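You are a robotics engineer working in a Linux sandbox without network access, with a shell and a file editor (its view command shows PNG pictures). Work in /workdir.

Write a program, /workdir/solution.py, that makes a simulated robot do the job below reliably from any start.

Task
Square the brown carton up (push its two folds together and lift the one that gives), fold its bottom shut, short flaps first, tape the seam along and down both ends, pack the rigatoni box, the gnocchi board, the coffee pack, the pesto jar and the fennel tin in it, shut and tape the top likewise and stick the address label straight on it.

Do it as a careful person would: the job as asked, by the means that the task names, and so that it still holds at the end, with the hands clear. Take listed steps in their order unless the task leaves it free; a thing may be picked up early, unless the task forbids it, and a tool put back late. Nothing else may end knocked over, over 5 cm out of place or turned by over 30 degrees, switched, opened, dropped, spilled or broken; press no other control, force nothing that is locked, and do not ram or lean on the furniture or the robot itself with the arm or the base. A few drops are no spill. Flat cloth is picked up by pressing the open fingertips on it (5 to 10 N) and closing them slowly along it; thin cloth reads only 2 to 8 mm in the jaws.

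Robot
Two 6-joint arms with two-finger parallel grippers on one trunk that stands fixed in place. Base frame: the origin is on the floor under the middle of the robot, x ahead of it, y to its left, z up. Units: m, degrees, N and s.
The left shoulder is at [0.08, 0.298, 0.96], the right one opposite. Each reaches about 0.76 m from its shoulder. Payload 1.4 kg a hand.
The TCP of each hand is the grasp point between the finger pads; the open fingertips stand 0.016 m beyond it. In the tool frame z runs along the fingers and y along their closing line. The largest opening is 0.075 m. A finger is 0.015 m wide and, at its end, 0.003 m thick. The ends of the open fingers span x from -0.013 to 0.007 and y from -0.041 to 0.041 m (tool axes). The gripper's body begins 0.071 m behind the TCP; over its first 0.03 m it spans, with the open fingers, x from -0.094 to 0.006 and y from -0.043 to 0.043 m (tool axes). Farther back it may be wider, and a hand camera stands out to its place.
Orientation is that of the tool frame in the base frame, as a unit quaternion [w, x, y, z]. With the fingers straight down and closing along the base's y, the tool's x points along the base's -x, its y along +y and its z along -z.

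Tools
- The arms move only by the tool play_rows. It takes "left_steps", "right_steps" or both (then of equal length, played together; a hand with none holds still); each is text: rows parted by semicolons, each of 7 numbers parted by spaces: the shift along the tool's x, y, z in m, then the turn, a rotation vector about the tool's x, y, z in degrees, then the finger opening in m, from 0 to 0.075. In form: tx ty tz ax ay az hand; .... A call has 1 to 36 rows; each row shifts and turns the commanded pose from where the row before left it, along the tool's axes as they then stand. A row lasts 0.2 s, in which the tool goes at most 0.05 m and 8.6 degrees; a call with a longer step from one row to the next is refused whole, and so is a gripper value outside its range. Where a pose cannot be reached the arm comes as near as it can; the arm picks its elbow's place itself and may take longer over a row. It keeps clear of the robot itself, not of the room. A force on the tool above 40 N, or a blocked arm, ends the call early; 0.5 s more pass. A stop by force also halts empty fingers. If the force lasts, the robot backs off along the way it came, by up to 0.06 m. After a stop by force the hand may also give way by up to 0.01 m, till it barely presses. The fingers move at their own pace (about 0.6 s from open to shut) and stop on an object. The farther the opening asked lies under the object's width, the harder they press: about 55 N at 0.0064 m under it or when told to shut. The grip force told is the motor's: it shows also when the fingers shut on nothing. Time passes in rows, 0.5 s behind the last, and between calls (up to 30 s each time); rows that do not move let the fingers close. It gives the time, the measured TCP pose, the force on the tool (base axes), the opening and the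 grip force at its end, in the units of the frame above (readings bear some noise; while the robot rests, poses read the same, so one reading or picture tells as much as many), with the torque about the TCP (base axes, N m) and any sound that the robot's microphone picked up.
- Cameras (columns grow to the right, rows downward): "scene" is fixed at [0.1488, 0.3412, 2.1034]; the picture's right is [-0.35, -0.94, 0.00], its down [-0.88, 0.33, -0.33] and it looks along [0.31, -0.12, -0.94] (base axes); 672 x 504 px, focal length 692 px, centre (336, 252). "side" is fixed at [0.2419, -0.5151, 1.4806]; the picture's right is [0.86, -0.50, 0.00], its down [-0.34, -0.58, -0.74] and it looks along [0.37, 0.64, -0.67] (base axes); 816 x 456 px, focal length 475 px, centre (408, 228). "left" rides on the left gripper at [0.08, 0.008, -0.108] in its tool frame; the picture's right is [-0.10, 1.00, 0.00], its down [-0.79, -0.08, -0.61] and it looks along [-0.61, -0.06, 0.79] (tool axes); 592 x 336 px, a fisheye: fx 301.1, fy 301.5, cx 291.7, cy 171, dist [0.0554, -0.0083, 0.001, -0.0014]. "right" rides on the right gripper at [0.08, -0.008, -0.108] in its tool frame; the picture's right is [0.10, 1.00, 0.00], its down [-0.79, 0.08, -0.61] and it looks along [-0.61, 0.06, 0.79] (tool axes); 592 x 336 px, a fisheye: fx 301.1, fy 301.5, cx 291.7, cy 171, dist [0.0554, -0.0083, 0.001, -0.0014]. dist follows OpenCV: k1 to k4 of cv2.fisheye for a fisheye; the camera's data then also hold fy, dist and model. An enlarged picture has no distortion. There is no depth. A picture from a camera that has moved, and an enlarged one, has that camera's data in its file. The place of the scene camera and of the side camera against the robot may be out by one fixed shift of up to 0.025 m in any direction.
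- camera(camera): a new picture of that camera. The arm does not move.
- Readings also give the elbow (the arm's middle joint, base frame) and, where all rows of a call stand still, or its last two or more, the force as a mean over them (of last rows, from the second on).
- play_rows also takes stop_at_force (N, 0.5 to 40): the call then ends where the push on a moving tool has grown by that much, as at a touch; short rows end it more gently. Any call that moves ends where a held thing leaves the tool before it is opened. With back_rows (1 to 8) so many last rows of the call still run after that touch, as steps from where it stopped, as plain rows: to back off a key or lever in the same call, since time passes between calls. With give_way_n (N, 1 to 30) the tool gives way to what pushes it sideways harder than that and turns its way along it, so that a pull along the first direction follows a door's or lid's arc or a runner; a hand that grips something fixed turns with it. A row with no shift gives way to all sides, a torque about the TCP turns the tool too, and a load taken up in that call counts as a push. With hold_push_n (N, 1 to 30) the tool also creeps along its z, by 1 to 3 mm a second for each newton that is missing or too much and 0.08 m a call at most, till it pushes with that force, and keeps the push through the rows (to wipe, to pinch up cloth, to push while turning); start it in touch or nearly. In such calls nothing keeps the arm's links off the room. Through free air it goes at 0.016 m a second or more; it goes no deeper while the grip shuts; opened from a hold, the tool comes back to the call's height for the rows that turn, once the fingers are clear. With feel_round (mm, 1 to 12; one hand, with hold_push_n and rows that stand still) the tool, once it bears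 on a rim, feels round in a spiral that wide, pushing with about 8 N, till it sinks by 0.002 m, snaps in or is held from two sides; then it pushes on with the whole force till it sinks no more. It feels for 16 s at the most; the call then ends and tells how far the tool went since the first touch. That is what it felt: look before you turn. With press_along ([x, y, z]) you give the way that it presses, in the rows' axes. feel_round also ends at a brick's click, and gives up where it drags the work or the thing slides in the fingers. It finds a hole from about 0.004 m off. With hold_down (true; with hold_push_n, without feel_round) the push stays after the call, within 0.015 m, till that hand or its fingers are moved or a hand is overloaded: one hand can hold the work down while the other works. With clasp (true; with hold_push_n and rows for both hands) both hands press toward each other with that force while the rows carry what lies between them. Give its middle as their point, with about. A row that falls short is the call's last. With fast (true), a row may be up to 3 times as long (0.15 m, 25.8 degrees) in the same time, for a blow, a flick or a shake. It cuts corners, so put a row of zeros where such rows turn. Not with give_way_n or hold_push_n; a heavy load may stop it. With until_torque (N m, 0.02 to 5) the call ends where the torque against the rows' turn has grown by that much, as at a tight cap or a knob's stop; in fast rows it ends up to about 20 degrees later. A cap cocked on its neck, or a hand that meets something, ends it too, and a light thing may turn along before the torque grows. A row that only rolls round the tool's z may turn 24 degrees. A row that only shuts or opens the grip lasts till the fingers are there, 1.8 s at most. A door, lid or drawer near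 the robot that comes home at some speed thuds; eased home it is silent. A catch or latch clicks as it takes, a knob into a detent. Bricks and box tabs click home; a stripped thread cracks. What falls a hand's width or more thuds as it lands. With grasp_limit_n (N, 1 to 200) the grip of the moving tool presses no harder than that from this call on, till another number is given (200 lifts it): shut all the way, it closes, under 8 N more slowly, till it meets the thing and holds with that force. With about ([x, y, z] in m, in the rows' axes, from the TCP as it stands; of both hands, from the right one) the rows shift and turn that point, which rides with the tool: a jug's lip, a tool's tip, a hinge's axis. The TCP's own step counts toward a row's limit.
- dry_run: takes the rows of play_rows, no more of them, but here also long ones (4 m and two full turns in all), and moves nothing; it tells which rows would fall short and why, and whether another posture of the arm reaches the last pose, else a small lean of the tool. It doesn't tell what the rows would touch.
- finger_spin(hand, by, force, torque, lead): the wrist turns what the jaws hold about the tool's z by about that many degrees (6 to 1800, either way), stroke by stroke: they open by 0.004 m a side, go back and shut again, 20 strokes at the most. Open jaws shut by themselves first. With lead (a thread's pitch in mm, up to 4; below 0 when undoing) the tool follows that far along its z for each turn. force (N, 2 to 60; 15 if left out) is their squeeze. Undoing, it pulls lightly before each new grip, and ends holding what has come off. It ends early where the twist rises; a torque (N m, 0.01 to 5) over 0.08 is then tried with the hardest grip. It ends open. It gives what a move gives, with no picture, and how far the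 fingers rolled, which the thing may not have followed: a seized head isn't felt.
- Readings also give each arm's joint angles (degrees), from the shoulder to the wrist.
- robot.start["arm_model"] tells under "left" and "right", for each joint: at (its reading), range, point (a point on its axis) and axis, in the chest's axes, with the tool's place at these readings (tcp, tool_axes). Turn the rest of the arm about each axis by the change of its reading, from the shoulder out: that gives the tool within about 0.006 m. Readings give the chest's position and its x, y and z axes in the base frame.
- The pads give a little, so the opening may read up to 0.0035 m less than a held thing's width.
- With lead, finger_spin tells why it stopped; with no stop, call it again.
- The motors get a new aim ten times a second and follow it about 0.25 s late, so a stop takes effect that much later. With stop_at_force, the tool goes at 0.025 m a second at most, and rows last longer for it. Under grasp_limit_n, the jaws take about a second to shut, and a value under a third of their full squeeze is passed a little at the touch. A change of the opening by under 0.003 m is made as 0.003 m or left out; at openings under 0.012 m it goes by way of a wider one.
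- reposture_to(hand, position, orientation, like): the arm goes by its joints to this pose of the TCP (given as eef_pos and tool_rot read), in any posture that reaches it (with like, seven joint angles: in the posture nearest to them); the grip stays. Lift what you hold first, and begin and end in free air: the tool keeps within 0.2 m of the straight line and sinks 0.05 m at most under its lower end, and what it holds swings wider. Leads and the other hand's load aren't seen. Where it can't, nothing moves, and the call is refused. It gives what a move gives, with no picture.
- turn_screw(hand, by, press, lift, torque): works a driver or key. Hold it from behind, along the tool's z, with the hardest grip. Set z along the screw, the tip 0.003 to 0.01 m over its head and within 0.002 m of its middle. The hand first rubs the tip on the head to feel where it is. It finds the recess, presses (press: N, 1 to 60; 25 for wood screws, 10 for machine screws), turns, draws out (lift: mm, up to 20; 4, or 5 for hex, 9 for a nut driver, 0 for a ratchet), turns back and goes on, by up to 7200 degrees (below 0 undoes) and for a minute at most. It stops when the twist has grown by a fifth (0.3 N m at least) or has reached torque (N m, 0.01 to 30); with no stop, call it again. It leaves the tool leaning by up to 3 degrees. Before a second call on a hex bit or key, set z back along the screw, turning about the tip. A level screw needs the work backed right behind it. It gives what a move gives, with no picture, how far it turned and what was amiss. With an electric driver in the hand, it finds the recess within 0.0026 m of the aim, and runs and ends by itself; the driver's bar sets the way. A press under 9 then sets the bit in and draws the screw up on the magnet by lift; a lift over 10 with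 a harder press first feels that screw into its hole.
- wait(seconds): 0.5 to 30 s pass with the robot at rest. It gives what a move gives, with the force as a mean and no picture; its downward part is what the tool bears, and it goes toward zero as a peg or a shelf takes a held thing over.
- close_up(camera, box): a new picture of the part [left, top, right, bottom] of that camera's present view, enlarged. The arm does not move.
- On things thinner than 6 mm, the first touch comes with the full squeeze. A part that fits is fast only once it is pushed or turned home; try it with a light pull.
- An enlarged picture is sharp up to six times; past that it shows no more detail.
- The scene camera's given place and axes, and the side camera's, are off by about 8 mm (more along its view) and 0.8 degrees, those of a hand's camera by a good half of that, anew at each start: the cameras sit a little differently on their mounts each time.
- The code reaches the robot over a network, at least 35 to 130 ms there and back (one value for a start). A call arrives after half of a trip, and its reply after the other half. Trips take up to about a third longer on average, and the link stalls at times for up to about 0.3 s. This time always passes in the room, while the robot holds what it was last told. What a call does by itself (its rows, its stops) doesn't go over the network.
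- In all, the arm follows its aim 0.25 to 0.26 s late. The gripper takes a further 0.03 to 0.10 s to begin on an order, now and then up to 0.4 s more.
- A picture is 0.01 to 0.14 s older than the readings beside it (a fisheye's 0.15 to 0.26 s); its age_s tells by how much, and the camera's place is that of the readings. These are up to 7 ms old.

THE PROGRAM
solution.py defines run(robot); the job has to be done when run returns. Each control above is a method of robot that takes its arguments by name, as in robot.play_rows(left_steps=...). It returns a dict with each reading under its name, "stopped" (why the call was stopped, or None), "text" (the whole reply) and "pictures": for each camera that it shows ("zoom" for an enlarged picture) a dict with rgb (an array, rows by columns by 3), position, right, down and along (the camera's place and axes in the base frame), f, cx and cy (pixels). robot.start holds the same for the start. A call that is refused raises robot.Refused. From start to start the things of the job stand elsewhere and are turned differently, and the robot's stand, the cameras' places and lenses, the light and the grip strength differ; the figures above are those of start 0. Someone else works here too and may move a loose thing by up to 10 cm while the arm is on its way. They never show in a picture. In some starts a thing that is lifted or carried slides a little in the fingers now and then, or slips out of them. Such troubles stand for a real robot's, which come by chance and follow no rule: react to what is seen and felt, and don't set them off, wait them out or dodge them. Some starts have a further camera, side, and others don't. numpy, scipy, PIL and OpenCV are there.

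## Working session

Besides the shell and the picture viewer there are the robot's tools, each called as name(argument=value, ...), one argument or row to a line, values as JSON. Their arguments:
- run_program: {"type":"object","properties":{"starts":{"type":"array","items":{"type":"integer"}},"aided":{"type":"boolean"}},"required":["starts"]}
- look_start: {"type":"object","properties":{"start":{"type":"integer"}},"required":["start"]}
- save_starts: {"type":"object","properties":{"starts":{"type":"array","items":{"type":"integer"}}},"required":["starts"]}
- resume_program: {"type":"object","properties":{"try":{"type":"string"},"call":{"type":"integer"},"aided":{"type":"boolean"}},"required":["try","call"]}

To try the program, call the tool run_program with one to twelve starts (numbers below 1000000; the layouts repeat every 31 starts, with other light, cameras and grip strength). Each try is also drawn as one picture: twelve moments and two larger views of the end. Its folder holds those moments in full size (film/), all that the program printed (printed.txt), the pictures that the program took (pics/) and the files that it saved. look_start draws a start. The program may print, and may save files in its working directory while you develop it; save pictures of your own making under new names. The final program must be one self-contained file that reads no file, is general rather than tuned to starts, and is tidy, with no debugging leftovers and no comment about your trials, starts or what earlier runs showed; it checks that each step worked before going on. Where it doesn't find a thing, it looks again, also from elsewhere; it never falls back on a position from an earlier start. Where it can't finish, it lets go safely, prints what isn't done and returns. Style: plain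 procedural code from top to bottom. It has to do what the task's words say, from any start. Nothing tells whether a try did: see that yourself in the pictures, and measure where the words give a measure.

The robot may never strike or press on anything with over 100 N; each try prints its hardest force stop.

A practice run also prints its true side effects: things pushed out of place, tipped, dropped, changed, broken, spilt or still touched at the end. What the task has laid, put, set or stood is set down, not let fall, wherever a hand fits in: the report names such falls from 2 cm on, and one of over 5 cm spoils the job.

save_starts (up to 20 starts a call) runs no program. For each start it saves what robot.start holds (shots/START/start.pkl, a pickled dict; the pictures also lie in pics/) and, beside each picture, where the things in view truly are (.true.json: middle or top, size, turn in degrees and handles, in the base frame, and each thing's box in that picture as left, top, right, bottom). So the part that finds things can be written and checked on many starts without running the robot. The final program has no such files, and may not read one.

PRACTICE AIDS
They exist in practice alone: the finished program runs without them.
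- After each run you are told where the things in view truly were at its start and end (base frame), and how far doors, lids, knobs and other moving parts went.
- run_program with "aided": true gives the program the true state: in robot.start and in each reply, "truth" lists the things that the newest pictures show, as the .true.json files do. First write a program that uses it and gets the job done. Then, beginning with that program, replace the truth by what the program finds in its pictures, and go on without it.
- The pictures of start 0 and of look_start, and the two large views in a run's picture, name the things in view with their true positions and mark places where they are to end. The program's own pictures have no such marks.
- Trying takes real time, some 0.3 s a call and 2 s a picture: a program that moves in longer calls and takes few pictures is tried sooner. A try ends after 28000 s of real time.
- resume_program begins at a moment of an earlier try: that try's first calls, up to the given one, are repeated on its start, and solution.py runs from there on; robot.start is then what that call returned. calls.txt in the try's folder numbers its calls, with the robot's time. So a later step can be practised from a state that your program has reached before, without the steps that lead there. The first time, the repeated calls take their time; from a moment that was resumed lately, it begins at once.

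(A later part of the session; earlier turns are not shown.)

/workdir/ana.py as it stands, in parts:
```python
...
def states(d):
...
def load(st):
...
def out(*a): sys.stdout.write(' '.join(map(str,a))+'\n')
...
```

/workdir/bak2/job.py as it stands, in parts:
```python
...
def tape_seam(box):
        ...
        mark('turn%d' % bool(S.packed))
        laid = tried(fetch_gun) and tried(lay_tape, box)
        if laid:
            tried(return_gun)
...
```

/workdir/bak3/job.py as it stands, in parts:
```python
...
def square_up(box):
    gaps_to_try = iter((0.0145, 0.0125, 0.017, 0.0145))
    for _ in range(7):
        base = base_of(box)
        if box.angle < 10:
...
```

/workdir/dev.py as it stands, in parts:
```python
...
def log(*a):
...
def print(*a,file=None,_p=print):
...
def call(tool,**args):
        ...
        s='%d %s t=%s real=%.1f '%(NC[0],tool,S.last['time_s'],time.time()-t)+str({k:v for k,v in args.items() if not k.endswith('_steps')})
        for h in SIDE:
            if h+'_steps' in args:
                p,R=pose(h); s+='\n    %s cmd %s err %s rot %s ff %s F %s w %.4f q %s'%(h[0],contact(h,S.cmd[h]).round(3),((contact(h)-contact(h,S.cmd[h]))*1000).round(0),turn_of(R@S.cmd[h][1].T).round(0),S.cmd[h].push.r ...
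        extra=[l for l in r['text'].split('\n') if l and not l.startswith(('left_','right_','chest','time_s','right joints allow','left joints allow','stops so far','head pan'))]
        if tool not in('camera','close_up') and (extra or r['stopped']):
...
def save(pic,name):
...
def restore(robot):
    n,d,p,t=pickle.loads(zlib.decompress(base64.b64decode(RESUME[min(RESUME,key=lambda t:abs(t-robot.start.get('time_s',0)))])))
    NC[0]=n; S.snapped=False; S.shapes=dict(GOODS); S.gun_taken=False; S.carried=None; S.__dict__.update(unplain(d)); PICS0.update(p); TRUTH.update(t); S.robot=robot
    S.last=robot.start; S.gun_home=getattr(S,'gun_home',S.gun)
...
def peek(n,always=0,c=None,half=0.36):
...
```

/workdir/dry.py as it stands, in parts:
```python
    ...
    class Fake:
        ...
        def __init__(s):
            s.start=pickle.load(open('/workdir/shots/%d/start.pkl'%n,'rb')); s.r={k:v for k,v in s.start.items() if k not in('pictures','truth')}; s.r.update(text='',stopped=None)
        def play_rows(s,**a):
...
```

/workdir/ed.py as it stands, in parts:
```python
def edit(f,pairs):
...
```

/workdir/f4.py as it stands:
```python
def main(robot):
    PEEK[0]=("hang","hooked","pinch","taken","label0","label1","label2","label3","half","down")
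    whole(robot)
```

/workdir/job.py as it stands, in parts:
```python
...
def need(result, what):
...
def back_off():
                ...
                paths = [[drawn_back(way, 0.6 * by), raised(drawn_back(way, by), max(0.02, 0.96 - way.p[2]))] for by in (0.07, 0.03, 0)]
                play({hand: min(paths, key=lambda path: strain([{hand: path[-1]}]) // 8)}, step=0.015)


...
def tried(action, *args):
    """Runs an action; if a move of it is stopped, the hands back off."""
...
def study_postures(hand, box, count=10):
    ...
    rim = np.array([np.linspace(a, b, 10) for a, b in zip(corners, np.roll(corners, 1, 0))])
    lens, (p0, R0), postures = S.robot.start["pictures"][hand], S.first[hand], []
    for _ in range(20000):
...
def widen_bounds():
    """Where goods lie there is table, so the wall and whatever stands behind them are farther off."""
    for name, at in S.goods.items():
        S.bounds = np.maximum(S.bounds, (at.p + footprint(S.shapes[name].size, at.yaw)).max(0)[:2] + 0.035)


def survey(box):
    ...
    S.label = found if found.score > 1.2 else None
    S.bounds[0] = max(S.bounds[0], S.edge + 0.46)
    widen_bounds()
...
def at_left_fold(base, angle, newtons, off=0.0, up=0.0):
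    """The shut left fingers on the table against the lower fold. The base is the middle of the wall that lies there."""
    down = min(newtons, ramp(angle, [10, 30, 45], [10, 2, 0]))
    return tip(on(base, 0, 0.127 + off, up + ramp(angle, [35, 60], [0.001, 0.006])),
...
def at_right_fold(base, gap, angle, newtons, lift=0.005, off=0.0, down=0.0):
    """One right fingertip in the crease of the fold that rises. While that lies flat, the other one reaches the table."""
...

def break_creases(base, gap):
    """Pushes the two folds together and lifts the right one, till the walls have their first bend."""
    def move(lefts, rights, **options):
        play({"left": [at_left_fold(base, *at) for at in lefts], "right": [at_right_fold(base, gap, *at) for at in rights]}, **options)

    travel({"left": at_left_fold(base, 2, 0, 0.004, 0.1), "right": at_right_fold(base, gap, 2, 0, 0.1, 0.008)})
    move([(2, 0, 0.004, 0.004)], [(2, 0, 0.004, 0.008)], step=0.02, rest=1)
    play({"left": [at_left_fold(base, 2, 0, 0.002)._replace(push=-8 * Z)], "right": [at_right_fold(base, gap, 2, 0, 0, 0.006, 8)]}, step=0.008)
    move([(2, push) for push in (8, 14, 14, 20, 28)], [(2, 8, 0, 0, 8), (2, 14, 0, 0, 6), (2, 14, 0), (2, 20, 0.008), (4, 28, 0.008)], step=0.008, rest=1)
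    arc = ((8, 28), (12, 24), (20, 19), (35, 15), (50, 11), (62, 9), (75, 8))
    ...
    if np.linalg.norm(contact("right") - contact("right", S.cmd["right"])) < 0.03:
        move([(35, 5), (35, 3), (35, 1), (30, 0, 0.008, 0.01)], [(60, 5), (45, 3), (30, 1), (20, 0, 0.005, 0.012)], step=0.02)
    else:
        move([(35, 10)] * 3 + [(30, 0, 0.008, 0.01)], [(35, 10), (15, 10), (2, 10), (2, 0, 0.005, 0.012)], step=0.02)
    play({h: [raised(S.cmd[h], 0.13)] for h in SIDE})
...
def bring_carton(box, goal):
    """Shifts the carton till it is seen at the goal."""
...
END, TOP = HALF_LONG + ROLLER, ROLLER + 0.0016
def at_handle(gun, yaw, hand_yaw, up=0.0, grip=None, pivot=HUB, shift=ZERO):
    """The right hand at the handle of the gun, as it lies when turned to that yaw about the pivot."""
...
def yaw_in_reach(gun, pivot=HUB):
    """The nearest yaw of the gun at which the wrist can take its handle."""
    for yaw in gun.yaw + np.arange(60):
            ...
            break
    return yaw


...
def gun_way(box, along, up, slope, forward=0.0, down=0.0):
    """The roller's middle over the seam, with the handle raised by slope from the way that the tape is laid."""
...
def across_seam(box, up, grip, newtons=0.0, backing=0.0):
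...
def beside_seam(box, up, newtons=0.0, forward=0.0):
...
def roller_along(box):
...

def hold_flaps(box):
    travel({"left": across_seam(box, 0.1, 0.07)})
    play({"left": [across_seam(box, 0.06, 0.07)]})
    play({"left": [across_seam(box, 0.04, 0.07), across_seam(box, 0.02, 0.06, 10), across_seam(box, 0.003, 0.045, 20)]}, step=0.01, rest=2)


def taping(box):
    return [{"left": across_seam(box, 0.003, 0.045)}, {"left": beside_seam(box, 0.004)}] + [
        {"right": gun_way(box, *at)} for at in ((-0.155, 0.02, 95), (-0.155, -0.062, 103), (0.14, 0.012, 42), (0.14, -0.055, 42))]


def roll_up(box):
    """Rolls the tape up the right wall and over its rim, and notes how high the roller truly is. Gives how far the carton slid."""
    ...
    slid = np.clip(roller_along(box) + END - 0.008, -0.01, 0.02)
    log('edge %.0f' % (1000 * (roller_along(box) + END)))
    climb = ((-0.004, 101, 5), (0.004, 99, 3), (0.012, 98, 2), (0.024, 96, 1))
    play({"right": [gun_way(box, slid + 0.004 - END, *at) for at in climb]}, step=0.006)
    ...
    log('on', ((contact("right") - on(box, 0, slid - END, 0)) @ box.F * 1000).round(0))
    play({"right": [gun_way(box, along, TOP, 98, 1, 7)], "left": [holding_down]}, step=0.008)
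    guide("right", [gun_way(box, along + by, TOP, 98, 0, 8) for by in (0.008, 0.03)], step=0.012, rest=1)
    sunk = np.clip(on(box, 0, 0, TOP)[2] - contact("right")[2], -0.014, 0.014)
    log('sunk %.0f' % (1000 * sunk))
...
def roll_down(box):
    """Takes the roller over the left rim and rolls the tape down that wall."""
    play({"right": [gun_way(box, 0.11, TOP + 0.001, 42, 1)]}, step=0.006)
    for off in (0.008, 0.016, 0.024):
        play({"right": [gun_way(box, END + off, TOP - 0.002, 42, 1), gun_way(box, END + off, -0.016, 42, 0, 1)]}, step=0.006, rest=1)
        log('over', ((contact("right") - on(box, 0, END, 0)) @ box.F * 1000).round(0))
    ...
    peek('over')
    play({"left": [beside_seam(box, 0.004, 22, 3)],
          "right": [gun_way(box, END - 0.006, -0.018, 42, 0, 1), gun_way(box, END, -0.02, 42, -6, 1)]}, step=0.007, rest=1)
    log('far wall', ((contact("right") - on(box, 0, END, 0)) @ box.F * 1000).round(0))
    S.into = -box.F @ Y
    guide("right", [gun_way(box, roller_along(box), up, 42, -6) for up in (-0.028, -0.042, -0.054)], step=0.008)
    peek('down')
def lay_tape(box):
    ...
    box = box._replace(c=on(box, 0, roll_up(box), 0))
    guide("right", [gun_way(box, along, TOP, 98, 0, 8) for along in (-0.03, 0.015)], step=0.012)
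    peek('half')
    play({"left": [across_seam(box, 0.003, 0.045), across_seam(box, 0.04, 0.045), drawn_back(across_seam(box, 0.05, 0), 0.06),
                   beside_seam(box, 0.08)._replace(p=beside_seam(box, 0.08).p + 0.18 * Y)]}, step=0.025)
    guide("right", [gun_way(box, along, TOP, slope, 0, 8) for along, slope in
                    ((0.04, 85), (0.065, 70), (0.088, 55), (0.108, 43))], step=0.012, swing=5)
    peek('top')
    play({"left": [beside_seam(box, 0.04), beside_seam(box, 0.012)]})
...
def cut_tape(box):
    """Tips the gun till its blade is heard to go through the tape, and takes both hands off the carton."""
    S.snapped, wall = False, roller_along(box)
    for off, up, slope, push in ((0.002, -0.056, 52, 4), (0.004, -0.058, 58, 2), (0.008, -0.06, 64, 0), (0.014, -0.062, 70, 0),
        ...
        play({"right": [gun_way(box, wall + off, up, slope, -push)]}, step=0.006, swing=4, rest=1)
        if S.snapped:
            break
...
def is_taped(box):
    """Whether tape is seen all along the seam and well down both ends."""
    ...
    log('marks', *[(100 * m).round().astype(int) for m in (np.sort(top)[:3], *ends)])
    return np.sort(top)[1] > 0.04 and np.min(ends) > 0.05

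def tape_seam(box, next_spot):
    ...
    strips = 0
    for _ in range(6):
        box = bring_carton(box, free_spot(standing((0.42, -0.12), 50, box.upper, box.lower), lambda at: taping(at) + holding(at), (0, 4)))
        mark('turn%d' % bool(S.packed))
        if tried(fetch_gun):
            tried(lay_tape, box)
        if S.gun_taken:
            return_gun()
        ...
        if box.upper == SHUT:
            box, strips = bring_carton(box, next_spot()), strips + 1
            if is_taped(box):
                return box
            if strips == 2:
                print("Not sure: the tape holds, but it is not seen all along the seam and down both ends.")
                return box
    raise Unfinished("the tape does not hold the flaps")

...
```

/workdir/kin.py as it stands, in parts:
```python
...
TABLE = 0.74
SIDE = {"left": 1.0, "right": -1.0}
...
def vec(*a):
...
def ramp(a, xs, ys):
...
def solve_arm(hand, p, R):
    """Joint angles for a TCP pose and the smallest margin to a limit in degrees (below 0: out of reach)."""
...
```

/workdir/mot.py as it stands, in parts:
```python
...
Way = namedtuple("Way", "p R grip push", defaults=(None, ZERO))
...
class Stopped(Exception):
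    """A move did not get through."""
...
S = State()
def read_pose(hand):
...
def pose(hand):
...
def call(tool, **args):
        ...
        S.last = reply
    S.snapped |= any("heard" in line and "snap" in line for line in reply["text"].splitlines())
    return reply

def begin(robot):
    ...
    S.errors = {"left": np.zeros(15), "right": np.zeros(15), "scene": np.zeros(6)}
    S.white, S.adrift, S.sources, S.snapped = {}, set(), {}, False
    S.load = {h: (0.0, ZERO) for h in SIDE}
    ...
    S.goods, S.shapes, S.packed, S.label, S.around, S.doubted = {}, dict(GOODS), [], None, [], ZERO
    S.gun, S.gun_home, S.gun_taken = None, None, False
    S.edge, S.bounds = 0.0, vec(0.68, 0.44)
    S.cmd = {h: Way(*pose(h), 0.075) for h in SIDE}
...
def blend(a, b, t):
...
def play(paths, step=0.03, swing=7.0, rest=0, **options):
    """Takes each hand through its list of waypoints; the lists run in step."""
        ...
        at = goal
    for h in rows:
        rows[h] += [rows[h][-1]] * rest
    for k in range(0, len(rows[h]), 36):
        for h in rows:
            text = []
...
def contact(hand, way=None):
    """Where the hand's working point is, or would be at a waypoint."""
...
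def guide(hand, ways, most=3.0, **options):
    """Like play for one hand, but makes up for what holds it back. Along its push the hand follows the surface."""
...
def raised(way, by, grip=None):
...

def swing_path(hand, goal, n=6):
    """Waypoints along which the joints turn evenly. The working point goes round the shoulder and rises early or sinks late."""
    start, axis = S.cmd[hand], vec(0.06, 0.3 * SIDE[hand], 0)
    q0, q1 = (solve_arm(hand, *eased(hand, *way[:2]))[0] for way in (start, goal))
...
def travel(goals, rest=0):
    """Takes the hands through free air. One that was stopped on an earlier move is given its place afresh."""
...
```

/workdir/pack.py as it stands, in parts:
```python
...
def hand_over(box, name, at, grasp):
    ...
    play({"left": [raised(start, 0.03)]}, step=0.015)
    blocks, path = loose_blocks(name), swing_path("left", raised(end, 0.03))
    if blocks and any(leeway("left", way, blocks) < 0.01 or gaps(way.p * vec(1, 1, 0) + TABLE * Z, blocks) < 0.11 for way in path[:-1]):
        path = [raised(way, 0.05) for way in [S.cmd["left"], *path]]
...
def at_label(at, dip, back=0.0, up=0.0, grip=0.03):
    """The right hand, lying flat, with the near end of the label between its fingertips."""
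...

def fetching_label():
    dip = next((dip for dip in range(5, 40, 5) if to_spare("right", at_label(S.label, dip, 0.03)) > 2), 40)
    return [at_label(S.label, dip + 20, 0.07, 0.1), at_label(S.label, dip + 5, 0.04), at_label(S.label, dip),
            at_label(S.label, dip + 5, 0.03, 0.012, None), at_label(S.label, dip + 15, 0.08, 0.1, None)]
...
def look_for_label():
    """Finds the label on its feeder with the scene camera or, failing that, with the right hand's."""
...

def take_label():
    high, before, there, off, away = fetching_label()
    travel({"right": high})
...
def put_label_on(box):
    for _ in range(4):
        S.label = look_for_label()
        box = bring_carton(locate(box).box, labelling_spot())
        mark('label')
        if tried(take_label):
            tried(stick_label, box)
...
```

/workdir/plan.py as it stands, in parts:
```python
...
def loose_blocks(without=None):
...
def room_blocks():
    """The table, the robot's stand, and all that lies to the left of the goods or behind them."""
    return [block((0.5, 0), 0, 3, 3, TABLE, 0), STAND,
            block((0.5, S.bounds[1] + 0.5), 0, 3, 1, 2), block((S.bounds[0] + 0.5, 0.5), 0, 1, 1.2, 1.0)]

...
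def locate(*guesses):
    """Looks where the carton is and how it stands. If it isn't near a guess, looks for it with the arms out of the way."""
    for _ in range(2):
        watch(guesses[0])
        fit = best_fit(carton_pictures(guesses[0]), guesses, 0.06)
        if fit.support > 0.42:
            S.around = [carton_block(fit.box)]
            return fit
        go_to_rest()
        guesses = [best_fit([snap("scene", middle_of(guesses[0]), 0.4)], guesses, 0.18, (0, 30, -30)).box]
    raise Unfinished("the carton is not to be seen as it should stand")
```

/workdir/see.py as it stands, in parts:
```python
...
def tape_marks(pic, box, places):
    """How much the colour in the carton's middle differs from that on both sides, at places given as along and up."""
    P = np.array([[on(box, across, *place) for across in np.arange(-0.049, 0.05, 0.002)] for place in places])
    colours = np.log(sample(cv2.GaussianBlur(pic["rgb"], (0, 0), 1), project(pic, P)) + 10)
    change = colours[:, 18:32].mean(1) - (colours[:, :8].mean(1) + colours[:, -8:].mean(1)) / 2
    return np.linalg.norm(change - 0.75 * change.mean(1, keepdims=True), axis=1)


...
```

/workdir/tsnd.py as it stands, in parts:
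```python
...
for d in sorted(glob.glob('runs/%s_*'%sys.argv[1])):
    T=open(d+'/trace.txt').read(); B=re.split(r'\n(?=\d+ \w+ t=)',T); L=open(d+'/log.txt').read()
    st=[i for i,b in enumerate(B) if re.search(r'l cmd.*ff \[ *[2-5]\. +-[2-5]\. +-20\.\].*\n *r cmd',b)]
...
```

```bash
cd /workdir && export OMP_NUM_THREADS=1 && cat > t.py <<'E'
exec(open('ana.py').read())
ims=[]
for n in range(31):
    if n==16: continue
    st=pickle.load(open('shots/%d/start.pkl'%n,'rb')); pic=dict(st['pictures']['scene']); pic['rgb']=pic['rgb'].astype(np.float32)
    rgb,seen,P=top_view(pic,vec(0.56,0.1,TABLE),(0.42,0.52),0.0035)
    im=np.clip(rgb[::-1,::-1]*1.1,0,255).astype(np.uint8).copy()
    for x in (0.2,0.3,0.6,0.7,0.8):
        v=int((0.98-x)/0.0035); cv2.line(im,(0,v),(300,v),(255,0,0) if x in(0.7,0.3) else (0,0,255),1)
    u=int((0.62-0.3)/0.0035); cv2.line(im,(u,0),(u,240),(0,160,0),1)
    cv2.putText(im,str(n),(3,18),0,0.6,(255,255,0),2); ims.append(im)
Image.fromarray(np.vstack([np.hstack(ims[i:i+6]) for i in range(0,30,6)])).save('v/m.png')
E
python3 t.py
```

```text
(no output)
```

View /workdir/v/m.png

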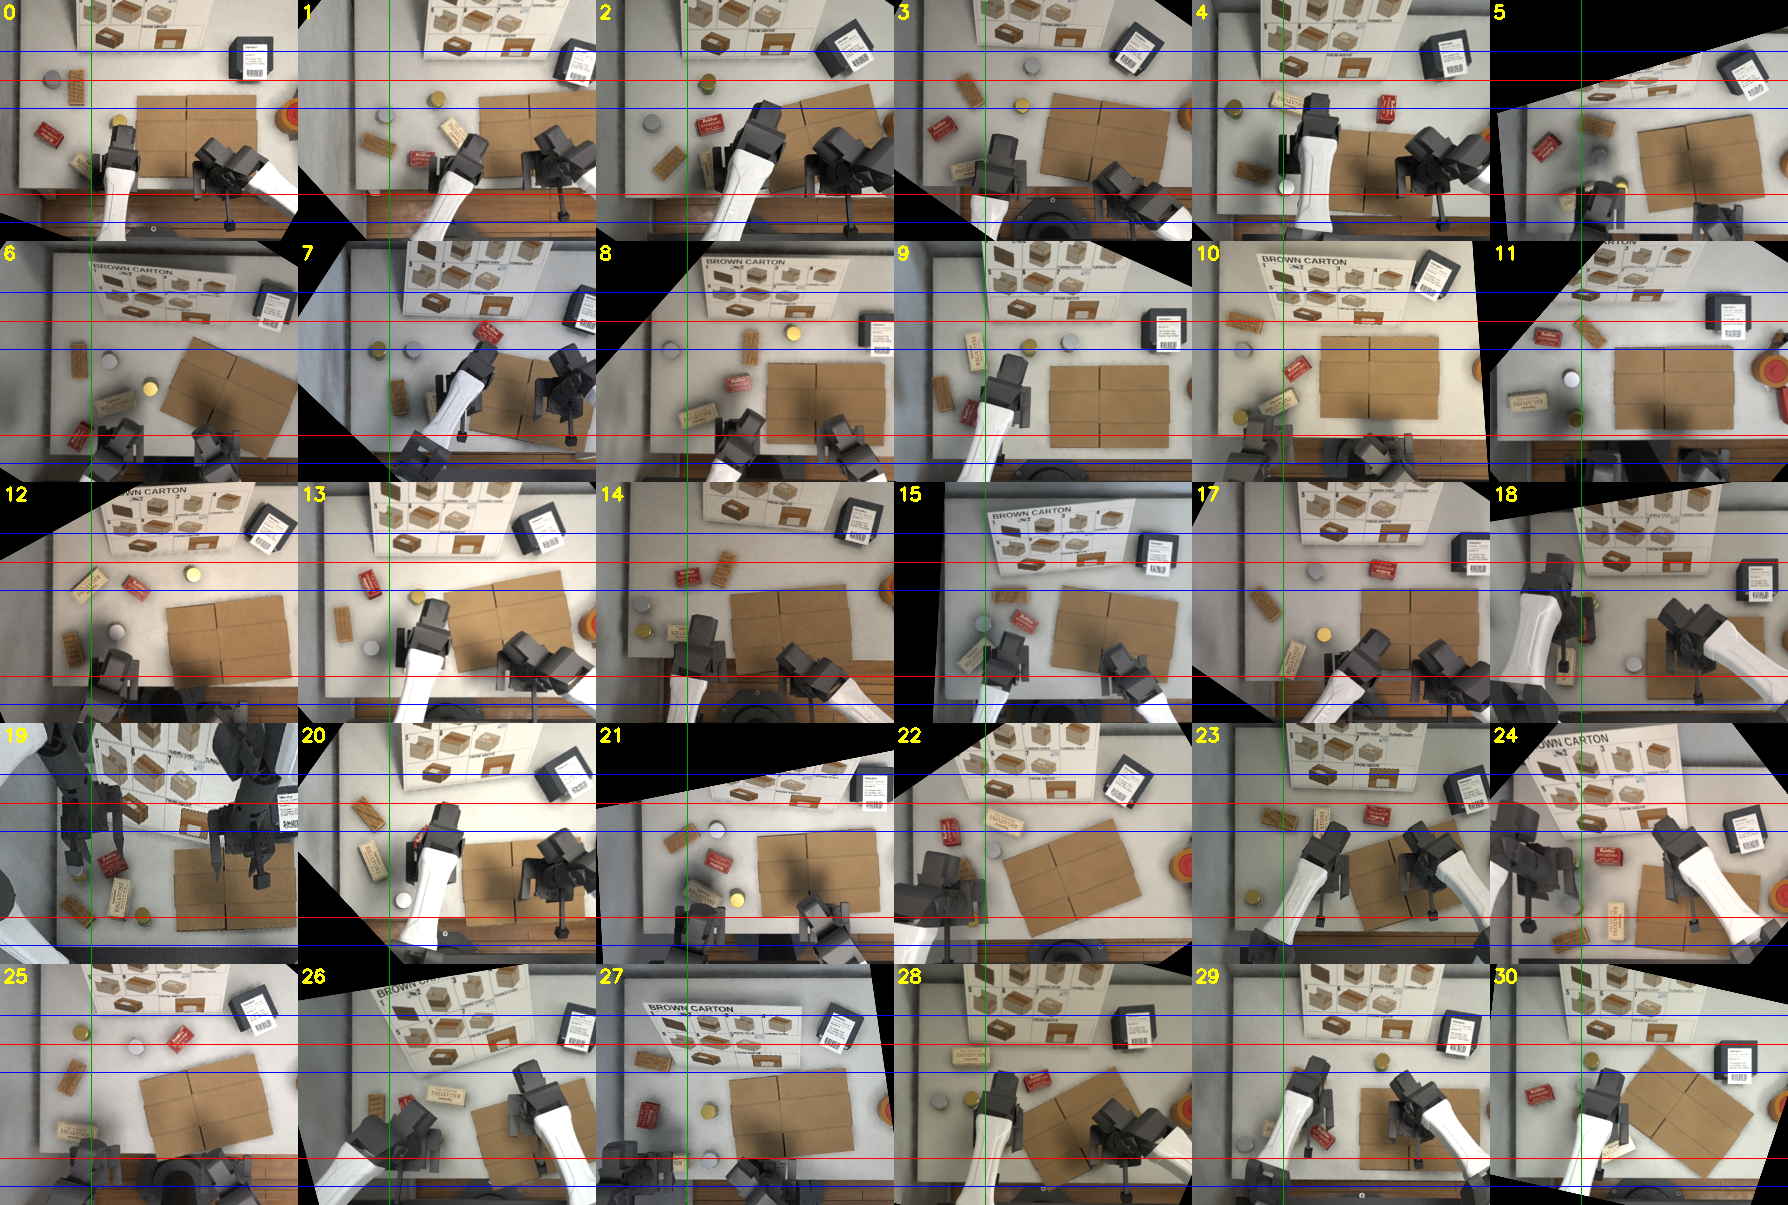

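```bash
cd /workdir && export OMP_NUM_THREADS=1 OPENBLAS_NUM_THREADS=1 && mkdir -p bak4 && cp kin.py mot.py see.py plan.py job.py pack.py dev.py bak4/ && cat ed.py vtape.py && cat > t.py <<'E'
from ed import edit
edit('mot.py',[
('''            for h in rows:
                S.sent[h], S.cmd[h] = read_pose(h), Way(*pose(h), S.cmd[h].grip)
            S.adrift |= set(rows)
''','''            for h in SIDE:
                S.sent[h], S.cmd[h] = read_pose(h), Way(*pose(h), S.cmd[h].grip)
            S.adrift = set(SIDE)
'''),
('''    S.snapped |= any("heard" in line and "snap" in line for line in reply["text"].splitlines())
''','''    S.heard += "".join(line for line in reply["text"].splitlines() if line.startswith("heard"))
'''),
('S.white, S.adrift, S.sources, S.snapped = {}, set(), {}, False','S.white, S.adrift, S.sources, S.heard = {}, set(), {}, ""'),
('S.gun, S.gun_home, S.gun_taken = None, None, False','S.gun, S.gun_home, S.gun_taken, S.firmer = None, None, False, 0'),
('vec(0.68, 0.44)','vec(0.55, 0.44)'),
])
edit('plan.py',[
('''"""The table, the robot's stand, and all that lies to the left of the goods or behind them."""''','''"""The table, the robot's stand, all that lies to the left of the goods, and the leaflet's place behind them."""'''),
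('block((S.bounds[0] + 0.5, 0.5), 0, 1, 1.2, 1.0)]','block((S.bounds[0] + 0.5, 0.11), 0, 1, 0.46, 1.0)]'),
(('    for _ in range(2):\n        watch(guesses[0])','as it should stand")\n'),'''    watch(guesses[0])
    fit = best_fit(carton_pictures(guesses[0]), guesses, 0.06)
    if fit.support < 0.42:
        go_to_rest()
        scene = snap("scene", middle_of(guesses[0]), 0.4)
        rough = best_fit([scene], guesses, 0.18, (0, 30, -30)).box
        watch(rough)
        fit = best_fit([scene, snap("left"), snap("right")], [rough, *guesses], 0.06)
        need(fit.support > 0.3, "the carton is not to be seen as it should stand")
    S.around = [carton_block(fit.box)]
    return fit
'''),
])
edit('job.py',[
('''"""Where goods lie there is table, so the wall and whatever stands behind them are farther off."""''','''"""Where goods lie there is table, so the wall beside them and the leaflet behind them are farther off."""'''),
('''        S.bounds = np.maximum(S.bounds, (at.p + footprint(S.shapes[name].size, at.yaw)).max(0)[:2] + 0.035)
''','''        far = (at.p + footprint(S.shapes[name].size, at.yaw)).max(0)[:2] + 0.035
        S.bounds = np.maximum(S.bounds, far * (at.p[1] < 0.25, 1))
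'''),
('S.bounds[0] = max(S.bounds[0], S.edge + 0.46)','S.bounds[0] = max(S.edge + 0.38, middle_of(box)[0] + 0.15)'),
('''                play({hand: min(paths, key=lambda path: strain([{hand: path[-1]}]) // 8)}, step=0.015)
''','''                for path in sorted(paths, key=lambda path: strain([{hand: way} for way in path]) // 8):
                    with suppress(Stopped):
                        play({hand: path}, step=0.015)
                        break
'''),
('ramp(angle, [10, 30, 45], [10, 2, 0])','ramp(angle, [10, 30, 45], [8, 2, 0])'),
('''def break_creases(base, gap):''','''def feel_table(base):
    """Presses the left fingers down beside their fold till they bear on the table; gives the base as low as that takes."""
    for low in (0, 0.003, 0.006, 0.009):
        lowered = base._replace(c=on(base, 0, 0, -low))
        play({"left": [at_left_fold(lowered, 2, 0, 0.002)._replace(push=-8 * Z)]}, step=0.008)
        if contact("left")[2] > contact("left", S.cmd["left"])[2] - 0.0028:
            break
    log('low', low)
    return lowered


def break_creases(base, gap):'''),
('play({"left": [at_left_fold(base, *at) for at in lefts], "right"','play({"left": [at_left_fold(lowered, *at) for at in lefts], "right"'),
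('''    move([(2, 0, 0.004, 0.004)], [(2, 0, 0.004, 0.008)], step=0.02, rest=1)
    play({"left": [at_left_fold(base, 2, 0, 0.002)._replace(push=-8 * Z)], "right": [at_right_fold(base, gap, 2, 0, 0, 0.006, 8)]}, step=0.008)
''','''    play({"left": [at_left_fold(base, 2, 0, 0.004, 0.004)], "right": [at_right_fold(base, gap, 2, 0, 0.004, 0.008)]}, step=0.02, rest=1)
    lowered = feel_table(base)
    play({"right": [at_right_fold(base, gap, 2, 0, 0, 0.006, 8)]}, step=0.008)
'''),
('''move([(35, 5), (35, 3), (35, 1), (30, 0, 0.008, 0.01)]''','''move([(35, 5), (35, 3), (35, 1), (30, 0, 0.008, 0.014)]'''),
('''[(30, 0, 0.008, 0.01)], [(35, 10)''','''[(30, 0, 0.008, 0.014)], [(35, 10)'''),
(('    """The nearest yaw of the gun at which','    return yaw\n'),'''    """The nearest yaw of the gun at which the wrist can take its handle and the hand keeps clear of the robot's stand."""
    for yaw in gun.yaw + np.arange(60):
        clear = yaw > gun.yaw + 35 or leeway("right", at_handle(gun, gun.yaw, yaw - 3, 0.03, 0.07), [STAND]) > 0.023
        if clear and solve_arm("right", *at_handle(gun, yaw, yaw, pivot=pivot)[:2])[0][5] - S.errors["right"][5] < 113:
            break
    return yaw
'''),
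(('def hold_flaps(box):','def taping(box):'),'''def hold_flaps(box):
    travel({"left": across_seam(box, 0.1, 0.07)})
    if box.upper == SHUT:
        play({"left": [across_seam(box, 0.025, 0.045)]})
        play({"left": [across_seam(box, 0.003, 0.045, newtons) for newtons in (0, 18)]}, step=0.004, rest=2)
    else:
        play({"left": [across_seam(box, 0.06, 0.07)]})
        play({"left": [across_seam(box, 0.04, 0.07), across_seam(box, 0.02, 0.06, 10), across_seam(box, 0.003, 0.045, 20)]}, step=0.01, rest=2)


def taping(box):'''),
(('def roll_up(box):',"    log('edge %.0f' % (1000 * (roller_along(box) + END)))\n"),'''def press_firmer():
    S.firmer = min(S.firmer + 2.5, 5)


def roll_on_wall(box):
    """Rolls up the right wall to just under its rim; again and more firmly, if the tape is not heard to unroll."""
    for _ in range(3):
        S.heard, newtons = "", 10 + S.firmer
        play({"right": [gun_way(box, -END - 0.02, -0.056, 103)]}, step=0.015)
        play({"right": [gun_way(box, -END, -0.056, 103, push) for push in (0, newtons)],
              "left": [S.cmd["left"], across_seam(box, 0.003, 0.045, 20, newtons - 4)]}, step=0.008, rest=1)
        S.into = box.F @ Y
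        for up in (-0.048, -0.031, -0.014):
            if not -0.015 < roller_along(box) + END < 0.035:
                raise Stopped("the roller does not meet the wall")
            guide("right", [gun_way(box, roller_along(box), up, 103, newtons)], step=0.008)
        log('edge %.0f' % (1000 * (roller_along(box) + END)), *['MUTE'] * ("rip" not in S.heard))
        if "rip" in S.heard:
            return
        press_firmer()
        play({"right": [gun_way(box, -END + off, -0.014, 103) for off in (0, -0.02)], "left": [across_seam(box, 0.003, 0.045, 20)]}, step=0.012)
    raise Stopped("the tape does not take on the wall")


def roll_along(box, places):
    """Rolls along the seam; the places are how far along and at what slope."""
    guide("right", [gun_way(box, along, TOP, slope, 0, 11 + 0.6 * S.firmer) for along, slope in places], step=0.012, swing=5)


def roll_up(box):
    """Rolls the tape up the right wall and over its rim, and notes how high the roller truly is. Gives how far the carton slid."""
    play({"right": swing_path("right", gun_way(box, -END - 0.02, TOP + 0.03, 90))}, step=0.03, swing=6)
    roll_on_wall(box)
    peek('wall')
    slid = np.clip(roller_along(box) + END - 0.008, -0.01, 0.02)
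'''),
('''    play({"right": [gun_way(box, along, TOP, 98, 1, 7)], "left": [holding_down]}, step=0.008)
    guide("right", [gun_way(box, along + by, TOP, 98, 0, 8) for by in (0.008, 0.03)], step=0.012, rest=1)
''','''    play({"right": [gun_way(box, along, TOP, 98, 1, 8)], "left": [across_seam(box, 0.003, 0.045, 20)]}, step=0.008)
    roll_along(box, [(along + by, 98) for by in (0.008, 0.028)])
'''),
('''    play({"right": [gun_way(box, 0.11, TOP + 0.001, 42, 1)]}, step=0.006)''','''    play({"right": [gun_way(box, 0.113, TOP + 0.001, 42, 1)]}, step=0.006)'''),
('gun_way(box, END + off, -0.016, 42, 0, 1)]','gun_way(box, END + off, -0.013, 42, 0, 1)]'),
('''    play({"left": [beside_seam(box, 0.004, 22, 3)],
          "right": [gun_way(box, END - 0.006, -0.018, 42, 0, 1), gun_way(box, END, -0.02, 42, -6, 1)]}, step=0.007, rest=1)
''','''    newtons = 7 + 0.5 * S.firmer
    play({"left": [beside_seam(box, 0.004, 22, newtons / 2)],
          "right": [gun_way(box, END - 0.006, -0.015, 42, 0, 1), gun_way(box, END, -0.017, 42, -newtons, 1)]}, step=0.007, rest=1)
'''),
('up, 42, -6) for up in (-0.028, -0.042, -0.054)]','up, 42, -newtons) for up in (-0.026, -0.04, -0.054)]'),
('''    guide("right", [gun_way(box, along, TOP, 98, 0, 8) for along in (-0.03, 0.015)], step=0.012)
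''','''    roll_along(box, [(along, 98) for along in (-0.054, -0.031, -0.008, 0.015)])
'''),
('''    guide("right", [gun_way(box, along, TOP, slope, 0, 8) for along, slope in
                    ((0.04, 85), (0.065, 70), (0.088, 55), (0.108, 43))], step=0.012, swing=5)
''','''    roll_along(box, ((0.04, 85), (0.063, 70), (0.085, 55), (0.103, 44), (0.111, 42)))
    log('end', ((contact("right") - on(box, 0, 0.111, TOP)) @ box.F * 1000).round(0))
'''),
('S.snapped, wall = False, roller_along(box)','S.heard, wall = "", roller_along(box)'),
('if S.snapped:','if "snap" in S.heard:'),
('''    for _ in range(6):
        box = bring_carton(box, free_spot(standing((0.42, -0.12), 50''','''    for _ in range(7):
        box = bring_carton(box, free_spot(standing((0.42, -0.12), 50'''),
('''        if tried(fetch_gun):
            tried(lay_tape, box)
''','''        laid = tried(fetch_gun) and tried(lay_tape, box)
'''),
('''            box, strips = bring_carton(box, next_spot()), strips + 1
            if is_taped(box):
                return box
            if strips == 2:
                print("Not sure: the tape holds, but it is not seen all along the seam and down both ends.")
                return box
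''','''            box, strips = bring_carton(box, next_spot()), strips + laid
            if is_taped(box):
                return box
            if strips == 3:
                print("Not sure: the tape holds, but it is not seen all along the seam and down both ends.")
                return box
        if laid:
            press_firmer()
'''),
])
edit('pack.py',[
('''    blocks, path = loose_blocks(name), swing_path("left", raised(end, 0.03))
''','''    inward = (start.p - vec(0.06, 0.3, start.p[2])) / (start.p[0] - 0.06)
    clear = raised(start, 0.03)._replace(p=start.p + 0.03 * Z - max(0, start.p[0] + 0.12 - S.bounds[0]) * inward)
    blocks = loose_blocks(name)
    path = [blend(S.cmd["left"], clear, t) for t in (0.5, 1)] + swing_path("left", raised(end, 0.03), clear)
'''),
('''def fetching_label():''','''def fetching_label(back=0.0):'''),
('at_label(S.label, dip + 5, 0.04), at_label(S.label, dip),','at_label(S.label, dip + 5, 0.04), at_label(S.label, dip, back),'),
('''def take_label():
    high, before, there, off, away = fetching_label()''','''def take_label(back):
    """Pinches the label's free end, so much nearer to its edge than usual, and peels it off the feeder."""
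    high, before, there, off, away = fetching_label(back)'''),
('''    for _ in range(4):
        S.label = look_for_label()''','''    for back in (0, 0, 0.005, -0.005, 0.008):
        S.label = look_for_label()'''),
('tried(take_label)','tried(take_label, back)'),
])
edit('mot.py',[('def swing_path(hand, goal, n=6):','def swing_path(hand, goal, start=None, n=6):'),
('start, axis = S.cmd[hand], vec(','start, axis = start or S.cmd[hand], vec(')])
edit('dev.py',[('S.snapped=False;','S.heard=""; S.firmer=0;')])
E
python3 t.py && grep -n "swing_path(" *.py | grep -v '^bak\|job_\|^e[0-9]\|solution' | grep -c . ; grep -n 'snapped' mot.py job.py pack.py dry.py; grep -m2 -n 'heard' runs/062_start57/trace.txt
```

```text
def edit(f,pairs):
    s=open(f).read()
    for a,b in pairs:
        if isinstance(a,tuple):
            i=s.index(a[0]); j=s.index(a[1],i) if a[1] else len(s); s=s[:i]+b+s[j:]
        else:
            assert s.count(a)==1,(f,a,s.count(a)); s=s.replace(a,b)
    open(f,'w').write(s)
exec(open('vloc.py').read().split("if __name__")[0])
def strip(pics,box):
    ac=np.arange(-0.085,0.085,0.001); ims=[]
    for pic,rows in ((pics[2],[(-HALF_LONG-0.002,u) for u in np.arange(-0.11,0,0.001)]),(pics[0],[(a,CARD) for a in np.arange(-0.122,0.122,0.002)]),(pics[1],[(HALF_LONG+0.002,u) for u in np.arange(0,-0.11,-0.001)])):
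        P=np.array([[on(box,a,*r) for a in ac] for r in rows]); im=sample(pic['rgb'],project(pic,P)); im=np.clip(im*150/np.median(im[...,0]),0,255)
        if pic is not pics[0]:
            for k,r in enumerate(rows):
                if round(-r[1]*1000)%10==0: im[k,:(16 if round(-r[1]*1000)%50==0 else 7)]=255
        ims+= [im,np.zeros((2,len(ac),3))]
    return np.pad(np.vstack(ims),((14,0),(0,4),(0,0))).astype(np.uint8)
if __name__=='__main__':
    cols=[]
    for a in sys.argv[1:]:
        d,n=a.split(':'); d='runs/'+d; pics,G,T,S.gauge=unpack(d,int(n)); S.edge=0.2
        fit=best_fit(pics,G,0.06); im=strip(pics,fit.box).copy(); cv2.putText(im,a.split('start')[1],(2,11),0,0.4,(255,255,255)); cols.append(im)
    cols+=[cols[0]*0]*(-len(cols)%min(len(cols),12)); k=min(len(cols),12)
    Image.fromarray(np.vstack([np.hstack(cols[i:i+k]) for i in range(0,len(cols),k)])).save('v/m.png')
12
440:    !! None ['heard: rip']
449:    !! None ['heard: snap, rip']
```

```bash
cd /workdir && export OMP_NUM_THREADS=1 OPENBLAS_NUM_THREADS=1 && cat > t.py <<'E'
from ed import edit
edit('plan.py',[('    return fit\nas it should stand")\n','    return fit\n')])
edit('job.py',[('    return yaw\n    return yaw\n','    return yaw\n'),('def taping(box):def taping(box):','def taping(box):'),
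("-0.01, 0.02)\n    log('edge %.0f' % (1000 * (roller_along(box) + END)))\n","-0.01, 0.02)\n")])
E
python3 t.py; cat > t.py <<'E'
exec(open('vloc.py').read().split("if __name__")[0])
import re
def marks2(pic, box, places):
    P = np.array([[on(box, across, *place) for across in np.arange(-0.049, 0.05, 0.002)] for place in places])
    colours = np.log(sample(cv2.GaussianBlur(pic["rgb"], (0, 0), 1), project(pic, P)) + 10)
    change = np.array([half[:, 18:23].mean(1) - half[:, 1:8].mean(1) for half in (colours, colours[:, ::-1])])
    return np.linalg.norm(change - 0.75 * change.mean(2, keepdims=True), axis=2).min(0)
for d in sorted(glob.glob('runs/06[12]_*')):
    L=open(d+'/log.txt').read().split('\n'); ST=states(d) if 'marks' in ''.join(L) else 0
    for i,l in enumerate(L):
        if l.startswith('marks'):
            n=[int(x.split()[0][1:]) for x in L[:i] if re.match(r'L\d+ ',x)][-1]
            load([s for s in ST if s[0]<=n][-1]); pics,G,T,S.gauge=unpack(d,n); box=best_fit(pics,G,0.06).box; s=''
            for f,sh in ((tape_marks,0),(marks2,0),(marks2,0.02)):
                b=box._replace(c=on(box,sh,0,0))
                top=f(pics[0],b,[(a,CARD) for a in np.linspace(-0.11,0.11,12)])
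                ends=[f(p,b,[(k*(HALF_LONG+0.002),-x) for x in (0.012,0.02,0.028,0.036)]).min() for p,k in zip(pics[1:],(1,-1))]
                s+=' | %s %s'%((100*np.sort(top)[:2]).round().astype(int),(100*np.array(ends)).round().astype(int))
            out(d[5:].replace('start',''),s)
E
python3 t.py
```

```text
061_1  | [1 1] [18  1] | [0 1] [17  0] | [0 0] [1 1]
061_1  | [1 1] [16 25] | [0 1] [15 25] | [1 1] [ 1 10]
061_1  | [1 1] [11 35] | [0 0] [11 35] | [1 1] [4 5]
061_1  | [1 1] [13 36] | [1 1] [12 35] | [1 1] [4 5]
061_10  | [2 2] [19 36] | [1 1] [17 35] | [0 0] [ 5 12]
061_10  | [2 3] [19 35] | [1 1] [17 35] | [1 1] [ 5 13]
061_10  | [1 8] [45 50] | [0 8] [19 48] | [0 0] [8 4]
061_11  | [1 2] [11 41] | [1 1] [10 38] | [0 0] [ 2 19]
061_11  | [1 2] [11 42] | [1 1] [ 9 39] | [0 0] [ 2 20]
061_12  | [1 2] [17 19] | [0 0] [16 19] | [0 0] [ 7 12]
061_12  | [1 2] [18 19] | [1 1] [17 19] | [1 1] [ 9 10]
061_15  | [2 2] [34 35] | [1 1] [33 35] | [0 0] [ 5 13]
061_15  | [1 2] [35 35] | [1 1] [33 35] | [1 1] [ 5 17]
061_17  | [2 2] [20 32] | [1 1] [19 31] | [0 0] [ 3 16]
061_17  | [2 2] [20 32] | [0 0] [19 31] | [0 0] [ 3 16]
061_4  | [1 1] [19 21] | [1 1] [17 20] | [0 1] [4 9]
061_4  | [1 1] [18 21] | [1 1] [17 21] | [0 1] [ 3 12]
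062_33  | [21 22] [19 35] | [20 21] [18 34] | [10 10] [ 2 13]
062_33  | [17 17] [10 31] | [15 16] [10 31] | [3 4] [1 5]
062_49  | [8 8] [23 31] | [7 7] [21 31] | [0 0] [ 4 11]
062_49  | [2 7] [ 2 38] | [0 7] [ 1 37] | [0 0] [1 5]
062_49  | [2 7] [ 3 40] | [1 7] [ 1 40] | [0 0] [1 5]
062_51  | [26 27] [32 39] | [27 27] [32 38] | [0 1] [ 4 17]
062_51  | [26 27] [17 43] | [27 27] [16 43] | [0 1] [7 7]
062_52  | [ 9 10] [23 33] | [ 8 10] [22 32] | [0 0] [ 1 25]
062_52  | [10 11] [15 40] | [10 10] [14 40] | [0 0] [ 4 10]
062_54  | [10 12] [22 31] | [3 7] [21 30] | [0 1] [ 1 16]
062_54  | [36 37] [13 37] | [35 36] [12 36] | [0 0] [6 5]
062_56  | [23 25] [15 33] | [22 23] [15 33] | [3 3] [ 2 12]
062_56  | [23 23] [12 34] | [21 22] [10 34] | [1 1] [3 5]
062_57  | [1 1] [23  0] | [0 1] [21  0] | [0 0] [5 0]
062_58  | [43 43] [13 16] | [32 42] [12 16] | [13 13] [2 6]
062_58  | [39 39] [13 20] | [38 38] [13 19] | [2 2] [2 5]
062_60  | [35 35] [28 37] | [35 35] [28 36] | [1 1] [ 7 16]
062_60  | [34 34] [14 43] | [33 33] [13 42] | [0 0] [3 6]
062_61  | [11 15] [24 42] | [5 6] [23 41] | [ 1 14] [10  3]
```

```bash
cd /workdir && export OMP_NUM_THREADS=1 OPENBLAS_NUM_THREADS=1 && cat > t.py <<'E'
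from ed import edit
edit('see.py',[('''"""How much the colour in the carton's middle differs from that on both sides, at places given as along and up."""''',
'''"""How much the colour beside the seam differs from that farther out, on its fainter side, at places given as along and up."""'''),
('''    change = colours[:, 18:32].mean(1) - (colours[:, :8].mean(1) + colours[:, -8:].mean(1)) / 2
    return np.linalg.norm(change - 0.75 * change.mean(1, keepdims=True), axis=1)
''','''    change = np.array([side[:, 18:23].mean(1) - side[:, 1:8].mean(1) for side in (colours, colours[:, ::-1])])
    return np.linalg.norm(change - 0.75 * change.mean(2, keepdims=True), axis=2).min(0)
''')])
edit('job.py',[('np.sort(top)[1] > 0.04','np.sort(top)[1] > 0.032')])
E
python3 t.py; cat dry.py; time python3 dry.py f4.py 24 27 19 2>&1 | cut -c1-600 | tail -30
```

```text
# kinematic dry run: dry.py exp.py [layouts]
import sys,os,pickle,json,glob,subprocess
import numpy as np
subprocess.run(['python3','build.py',sys.argv[1]]); src=open('solution.py').read()
def things(n):
    T={}
    for x in glob.glob('/workdir/shots/%d/pics/*.true.json'%n): T.update({t['name']:t for t in json.load(open(x))['things']})
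    return T
exec(open('lay.py').read().split('def corners')[0].split('\n',1)[1].replace("'shots/","'/workdir/shots/"))
D="/tmp/dry%d"%os.getpid(); os.makedirs(D); os.chdir(D)
def vec(*a): return np.array(a,float)
for n in ([int(a) for a in sys.argv[2:]] or range(31)):
    G={}; exec(src,G); rz=G['rz']; Rot=G['Rot']; S=G['S']; T=things(n)
    for f in glob.glob('*'): os.remove(f)
    class Fake:
        Refused=KeyError
        def __init__(s):
            s.start=pickle.load(open('/workdir/shots/%d/start.pkl'%n,'rb')); s.r={k:v for k,v in s.start.items() if k not in('pictures','truth')}; s.r.update(text='',stopped=None)
        def play_rows(s,**a):
            for h in G['SIDE']:
                if h+'_steps' in a:
                    p,R=S.sent[h]; q=Rot.from_matrix(R).as_quat(); rows=a[h+'_steps'].split(';')
                    s.r[h+'_eef_pos']=list(p); s.r[h+'_tool_rot']=[q[3],*q[:3]]; s.r[h+'_grip_width']=float(rows[-1].split()[-1]) or 0.022
            s.r['time_s']=round(s.r['time_s']+0.2*len(rows)+0.6,1); return dict(s.r)
        def wait(s,seconds): s.r['time_s']+=seconds; return dict(s.r)
    c=T['brown carton']; yaw=c['yaw']+90
    flat=G['lying'](vec(*c['centre'])-0.085*rz(yaw)@G['Y'],yaw,2)
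    lab=T['address label']; edge={0:.32,3:.315,5:.165,7:.21,9:.22,10:.27,14:.365,19:.18,24:.16,28:.215}.get(n,max(0.16,min(c['centre'][0]-0.17,lab['centre'][0]-0.42)))
    def study():
        G['play']({h:G['joint_path'](h,G['REST']) for h in G['SIDE']}); S.gauge=(np.eye(3),0,0)
        k=[len(G['study_postures'](h,flat)) for h in G['SIDE']] if os.environ.get('POST') else [10]
        if min(k)<10: G['log']('postures',k)
        return flat
    def survey(b):
        S.roller=-G['GUN_GRASP'].T@G['HANDLE']; S.edge=edge; S.goods={g:G['Find'](vec(*T[g]['centre'][:2],0.74+T[g]['size'][2]),T[g]['yaw'],2) for g in G['GOODS']}
        S.label=G['Find'](vec(*lab['centre']),lab['yaw']+90,2); S.gun=G['Find'](vec(edge+0.25,min(-0.36,max(-0.51,c['centre'][1]-0.41)),0.792),10,2)
        S.bounds=vec(max(0.68,S.edge+0.46),0.44); G['widen_bounds']()
    def locate(*guesses):
        box=guesses[0]; G['watch'](box); G['log']('at','%.0f,%.0f/%.0f'%(*G['middle_of'](box)[:2]*100,G['heading'](box.F))) if np.abs(box.c-getattr(S,'was',0)).max()>0.001 else 0; S.was=box.c; S.around=[G['carton_block'](box)]; return G['Fit'](1,box,G['shape_of'](box))
    def find_gun(close): G['look_at']('right',S.gun.p+vec(-0.07,-0.012,0),0.29,(-80,100),S.around); return S.gun
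    G.update(study_carton=study,survey=survey,locate=locate,find_gun=find_gun,snap=lambda *a,**k:None,peek=lambda *a,**k:None,mark=lambda *a:None,feel=lambda *a,**k:0.012,effort=lambda h:S.cmd[h].push,snapshot=lambda:0)
    if os.path.exists('/workdir/dry2.py'): exec(open('/workdir/dry2.py').read())
    G['run'](Fake())
    L=open('log.txt').read().split('\n'); W={}
    for l in L:
        if l.startswith('EASED'):
            w=l.split(); k=w[1][0]+':'+w[3][:8]; v=(int(w[-2][:-3]),int(w[-1][:-2])); W[k]=tuple(np.maximum(W.get(k,(0,0)),v))
    if len(sys.argv)==3: print('\n'.join(L))
    else: print(n,' '.join(l[3:].replace('  ',' ') for l in L if l.startswith('at ')),'|',' '.join('%s %d/%d'%(k,*v) for k,v in W.items() if k[2:]!='watch' and v[0]+v[1]>11),' '.join(l[5:] for l in L if l.startswith('plan') or l.startswith('room') and int(l.split()[1])>int(l.split()[2])),*[l for l in L if not l.startswith(('l ','r ','handle','sunk','left','plan','END','EASED','at ','survey','gun','END','drop','edge','far wall','  short','  long',' c','cut','again','hover','w ','in ','label','stuck','spot','room','up','on ','over','back','still','marks'))])
Stopped: the tape does not take on the wall
Stopped: the tape does not take on the wall
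24 37,-5/-5 37,-4/-5 36,-10/-5 42,-9/0 42,-4/0 41,-11/50 45,-6/0 44,-7/0 40,-16/0 42,-6/0 43,-7/50 46,-4/-15 | r:tried 20/0 r:put_back 31/0 l:hand_ove 17/0 l:tried 17/0 98 57 [ 0.04  0.06 -0.  ] 0.05 low 0 PRINT 113 Stopped: the tape does not take on the wall PRINT 345 Stopped: the tape does not take on the wall 
Stopped: the tape does not take on the wall
Stopped: the tape does not take on the wall
27 38,-8/-0 38,-7/-0 38,-8/-0 42,-4/0 42,-12/50 45,-8/0 44,-7/0 43,-17/0 42,-6/0 45,-11/50 46,4/-5 | r:tried 23/0 r:roll_up 15/0 r:put_back 35/0 55 39 [-0.08 -0.02 -6.  ] 0 low 0 PRINT 104 Stopped: the tape does not take on the wall PRINT 325 Stopped: the tape does not take on the wall 
Stopped: the tape does not take on the wall
Stopped: the tape does not take on the wall
19 39,-15/0 39,-14/0 39,-13/0 42,-4/0 42,-12/50 45,-8/0 44,-7/0 42,-17/0 42,-6/0 44,-12/50 46,-4/-15 | r:tried 23/0 r:put_back 40/0 54 34 [ 0.    0.04 -2.  ] 0 low 0 PRINT 104 Stopped: the tape does not take on the wall PRINT 326 Stopped: the tape does not take on the wall 
real	0m26.615s
user	0m26.531s
sys	0m0.081s
```

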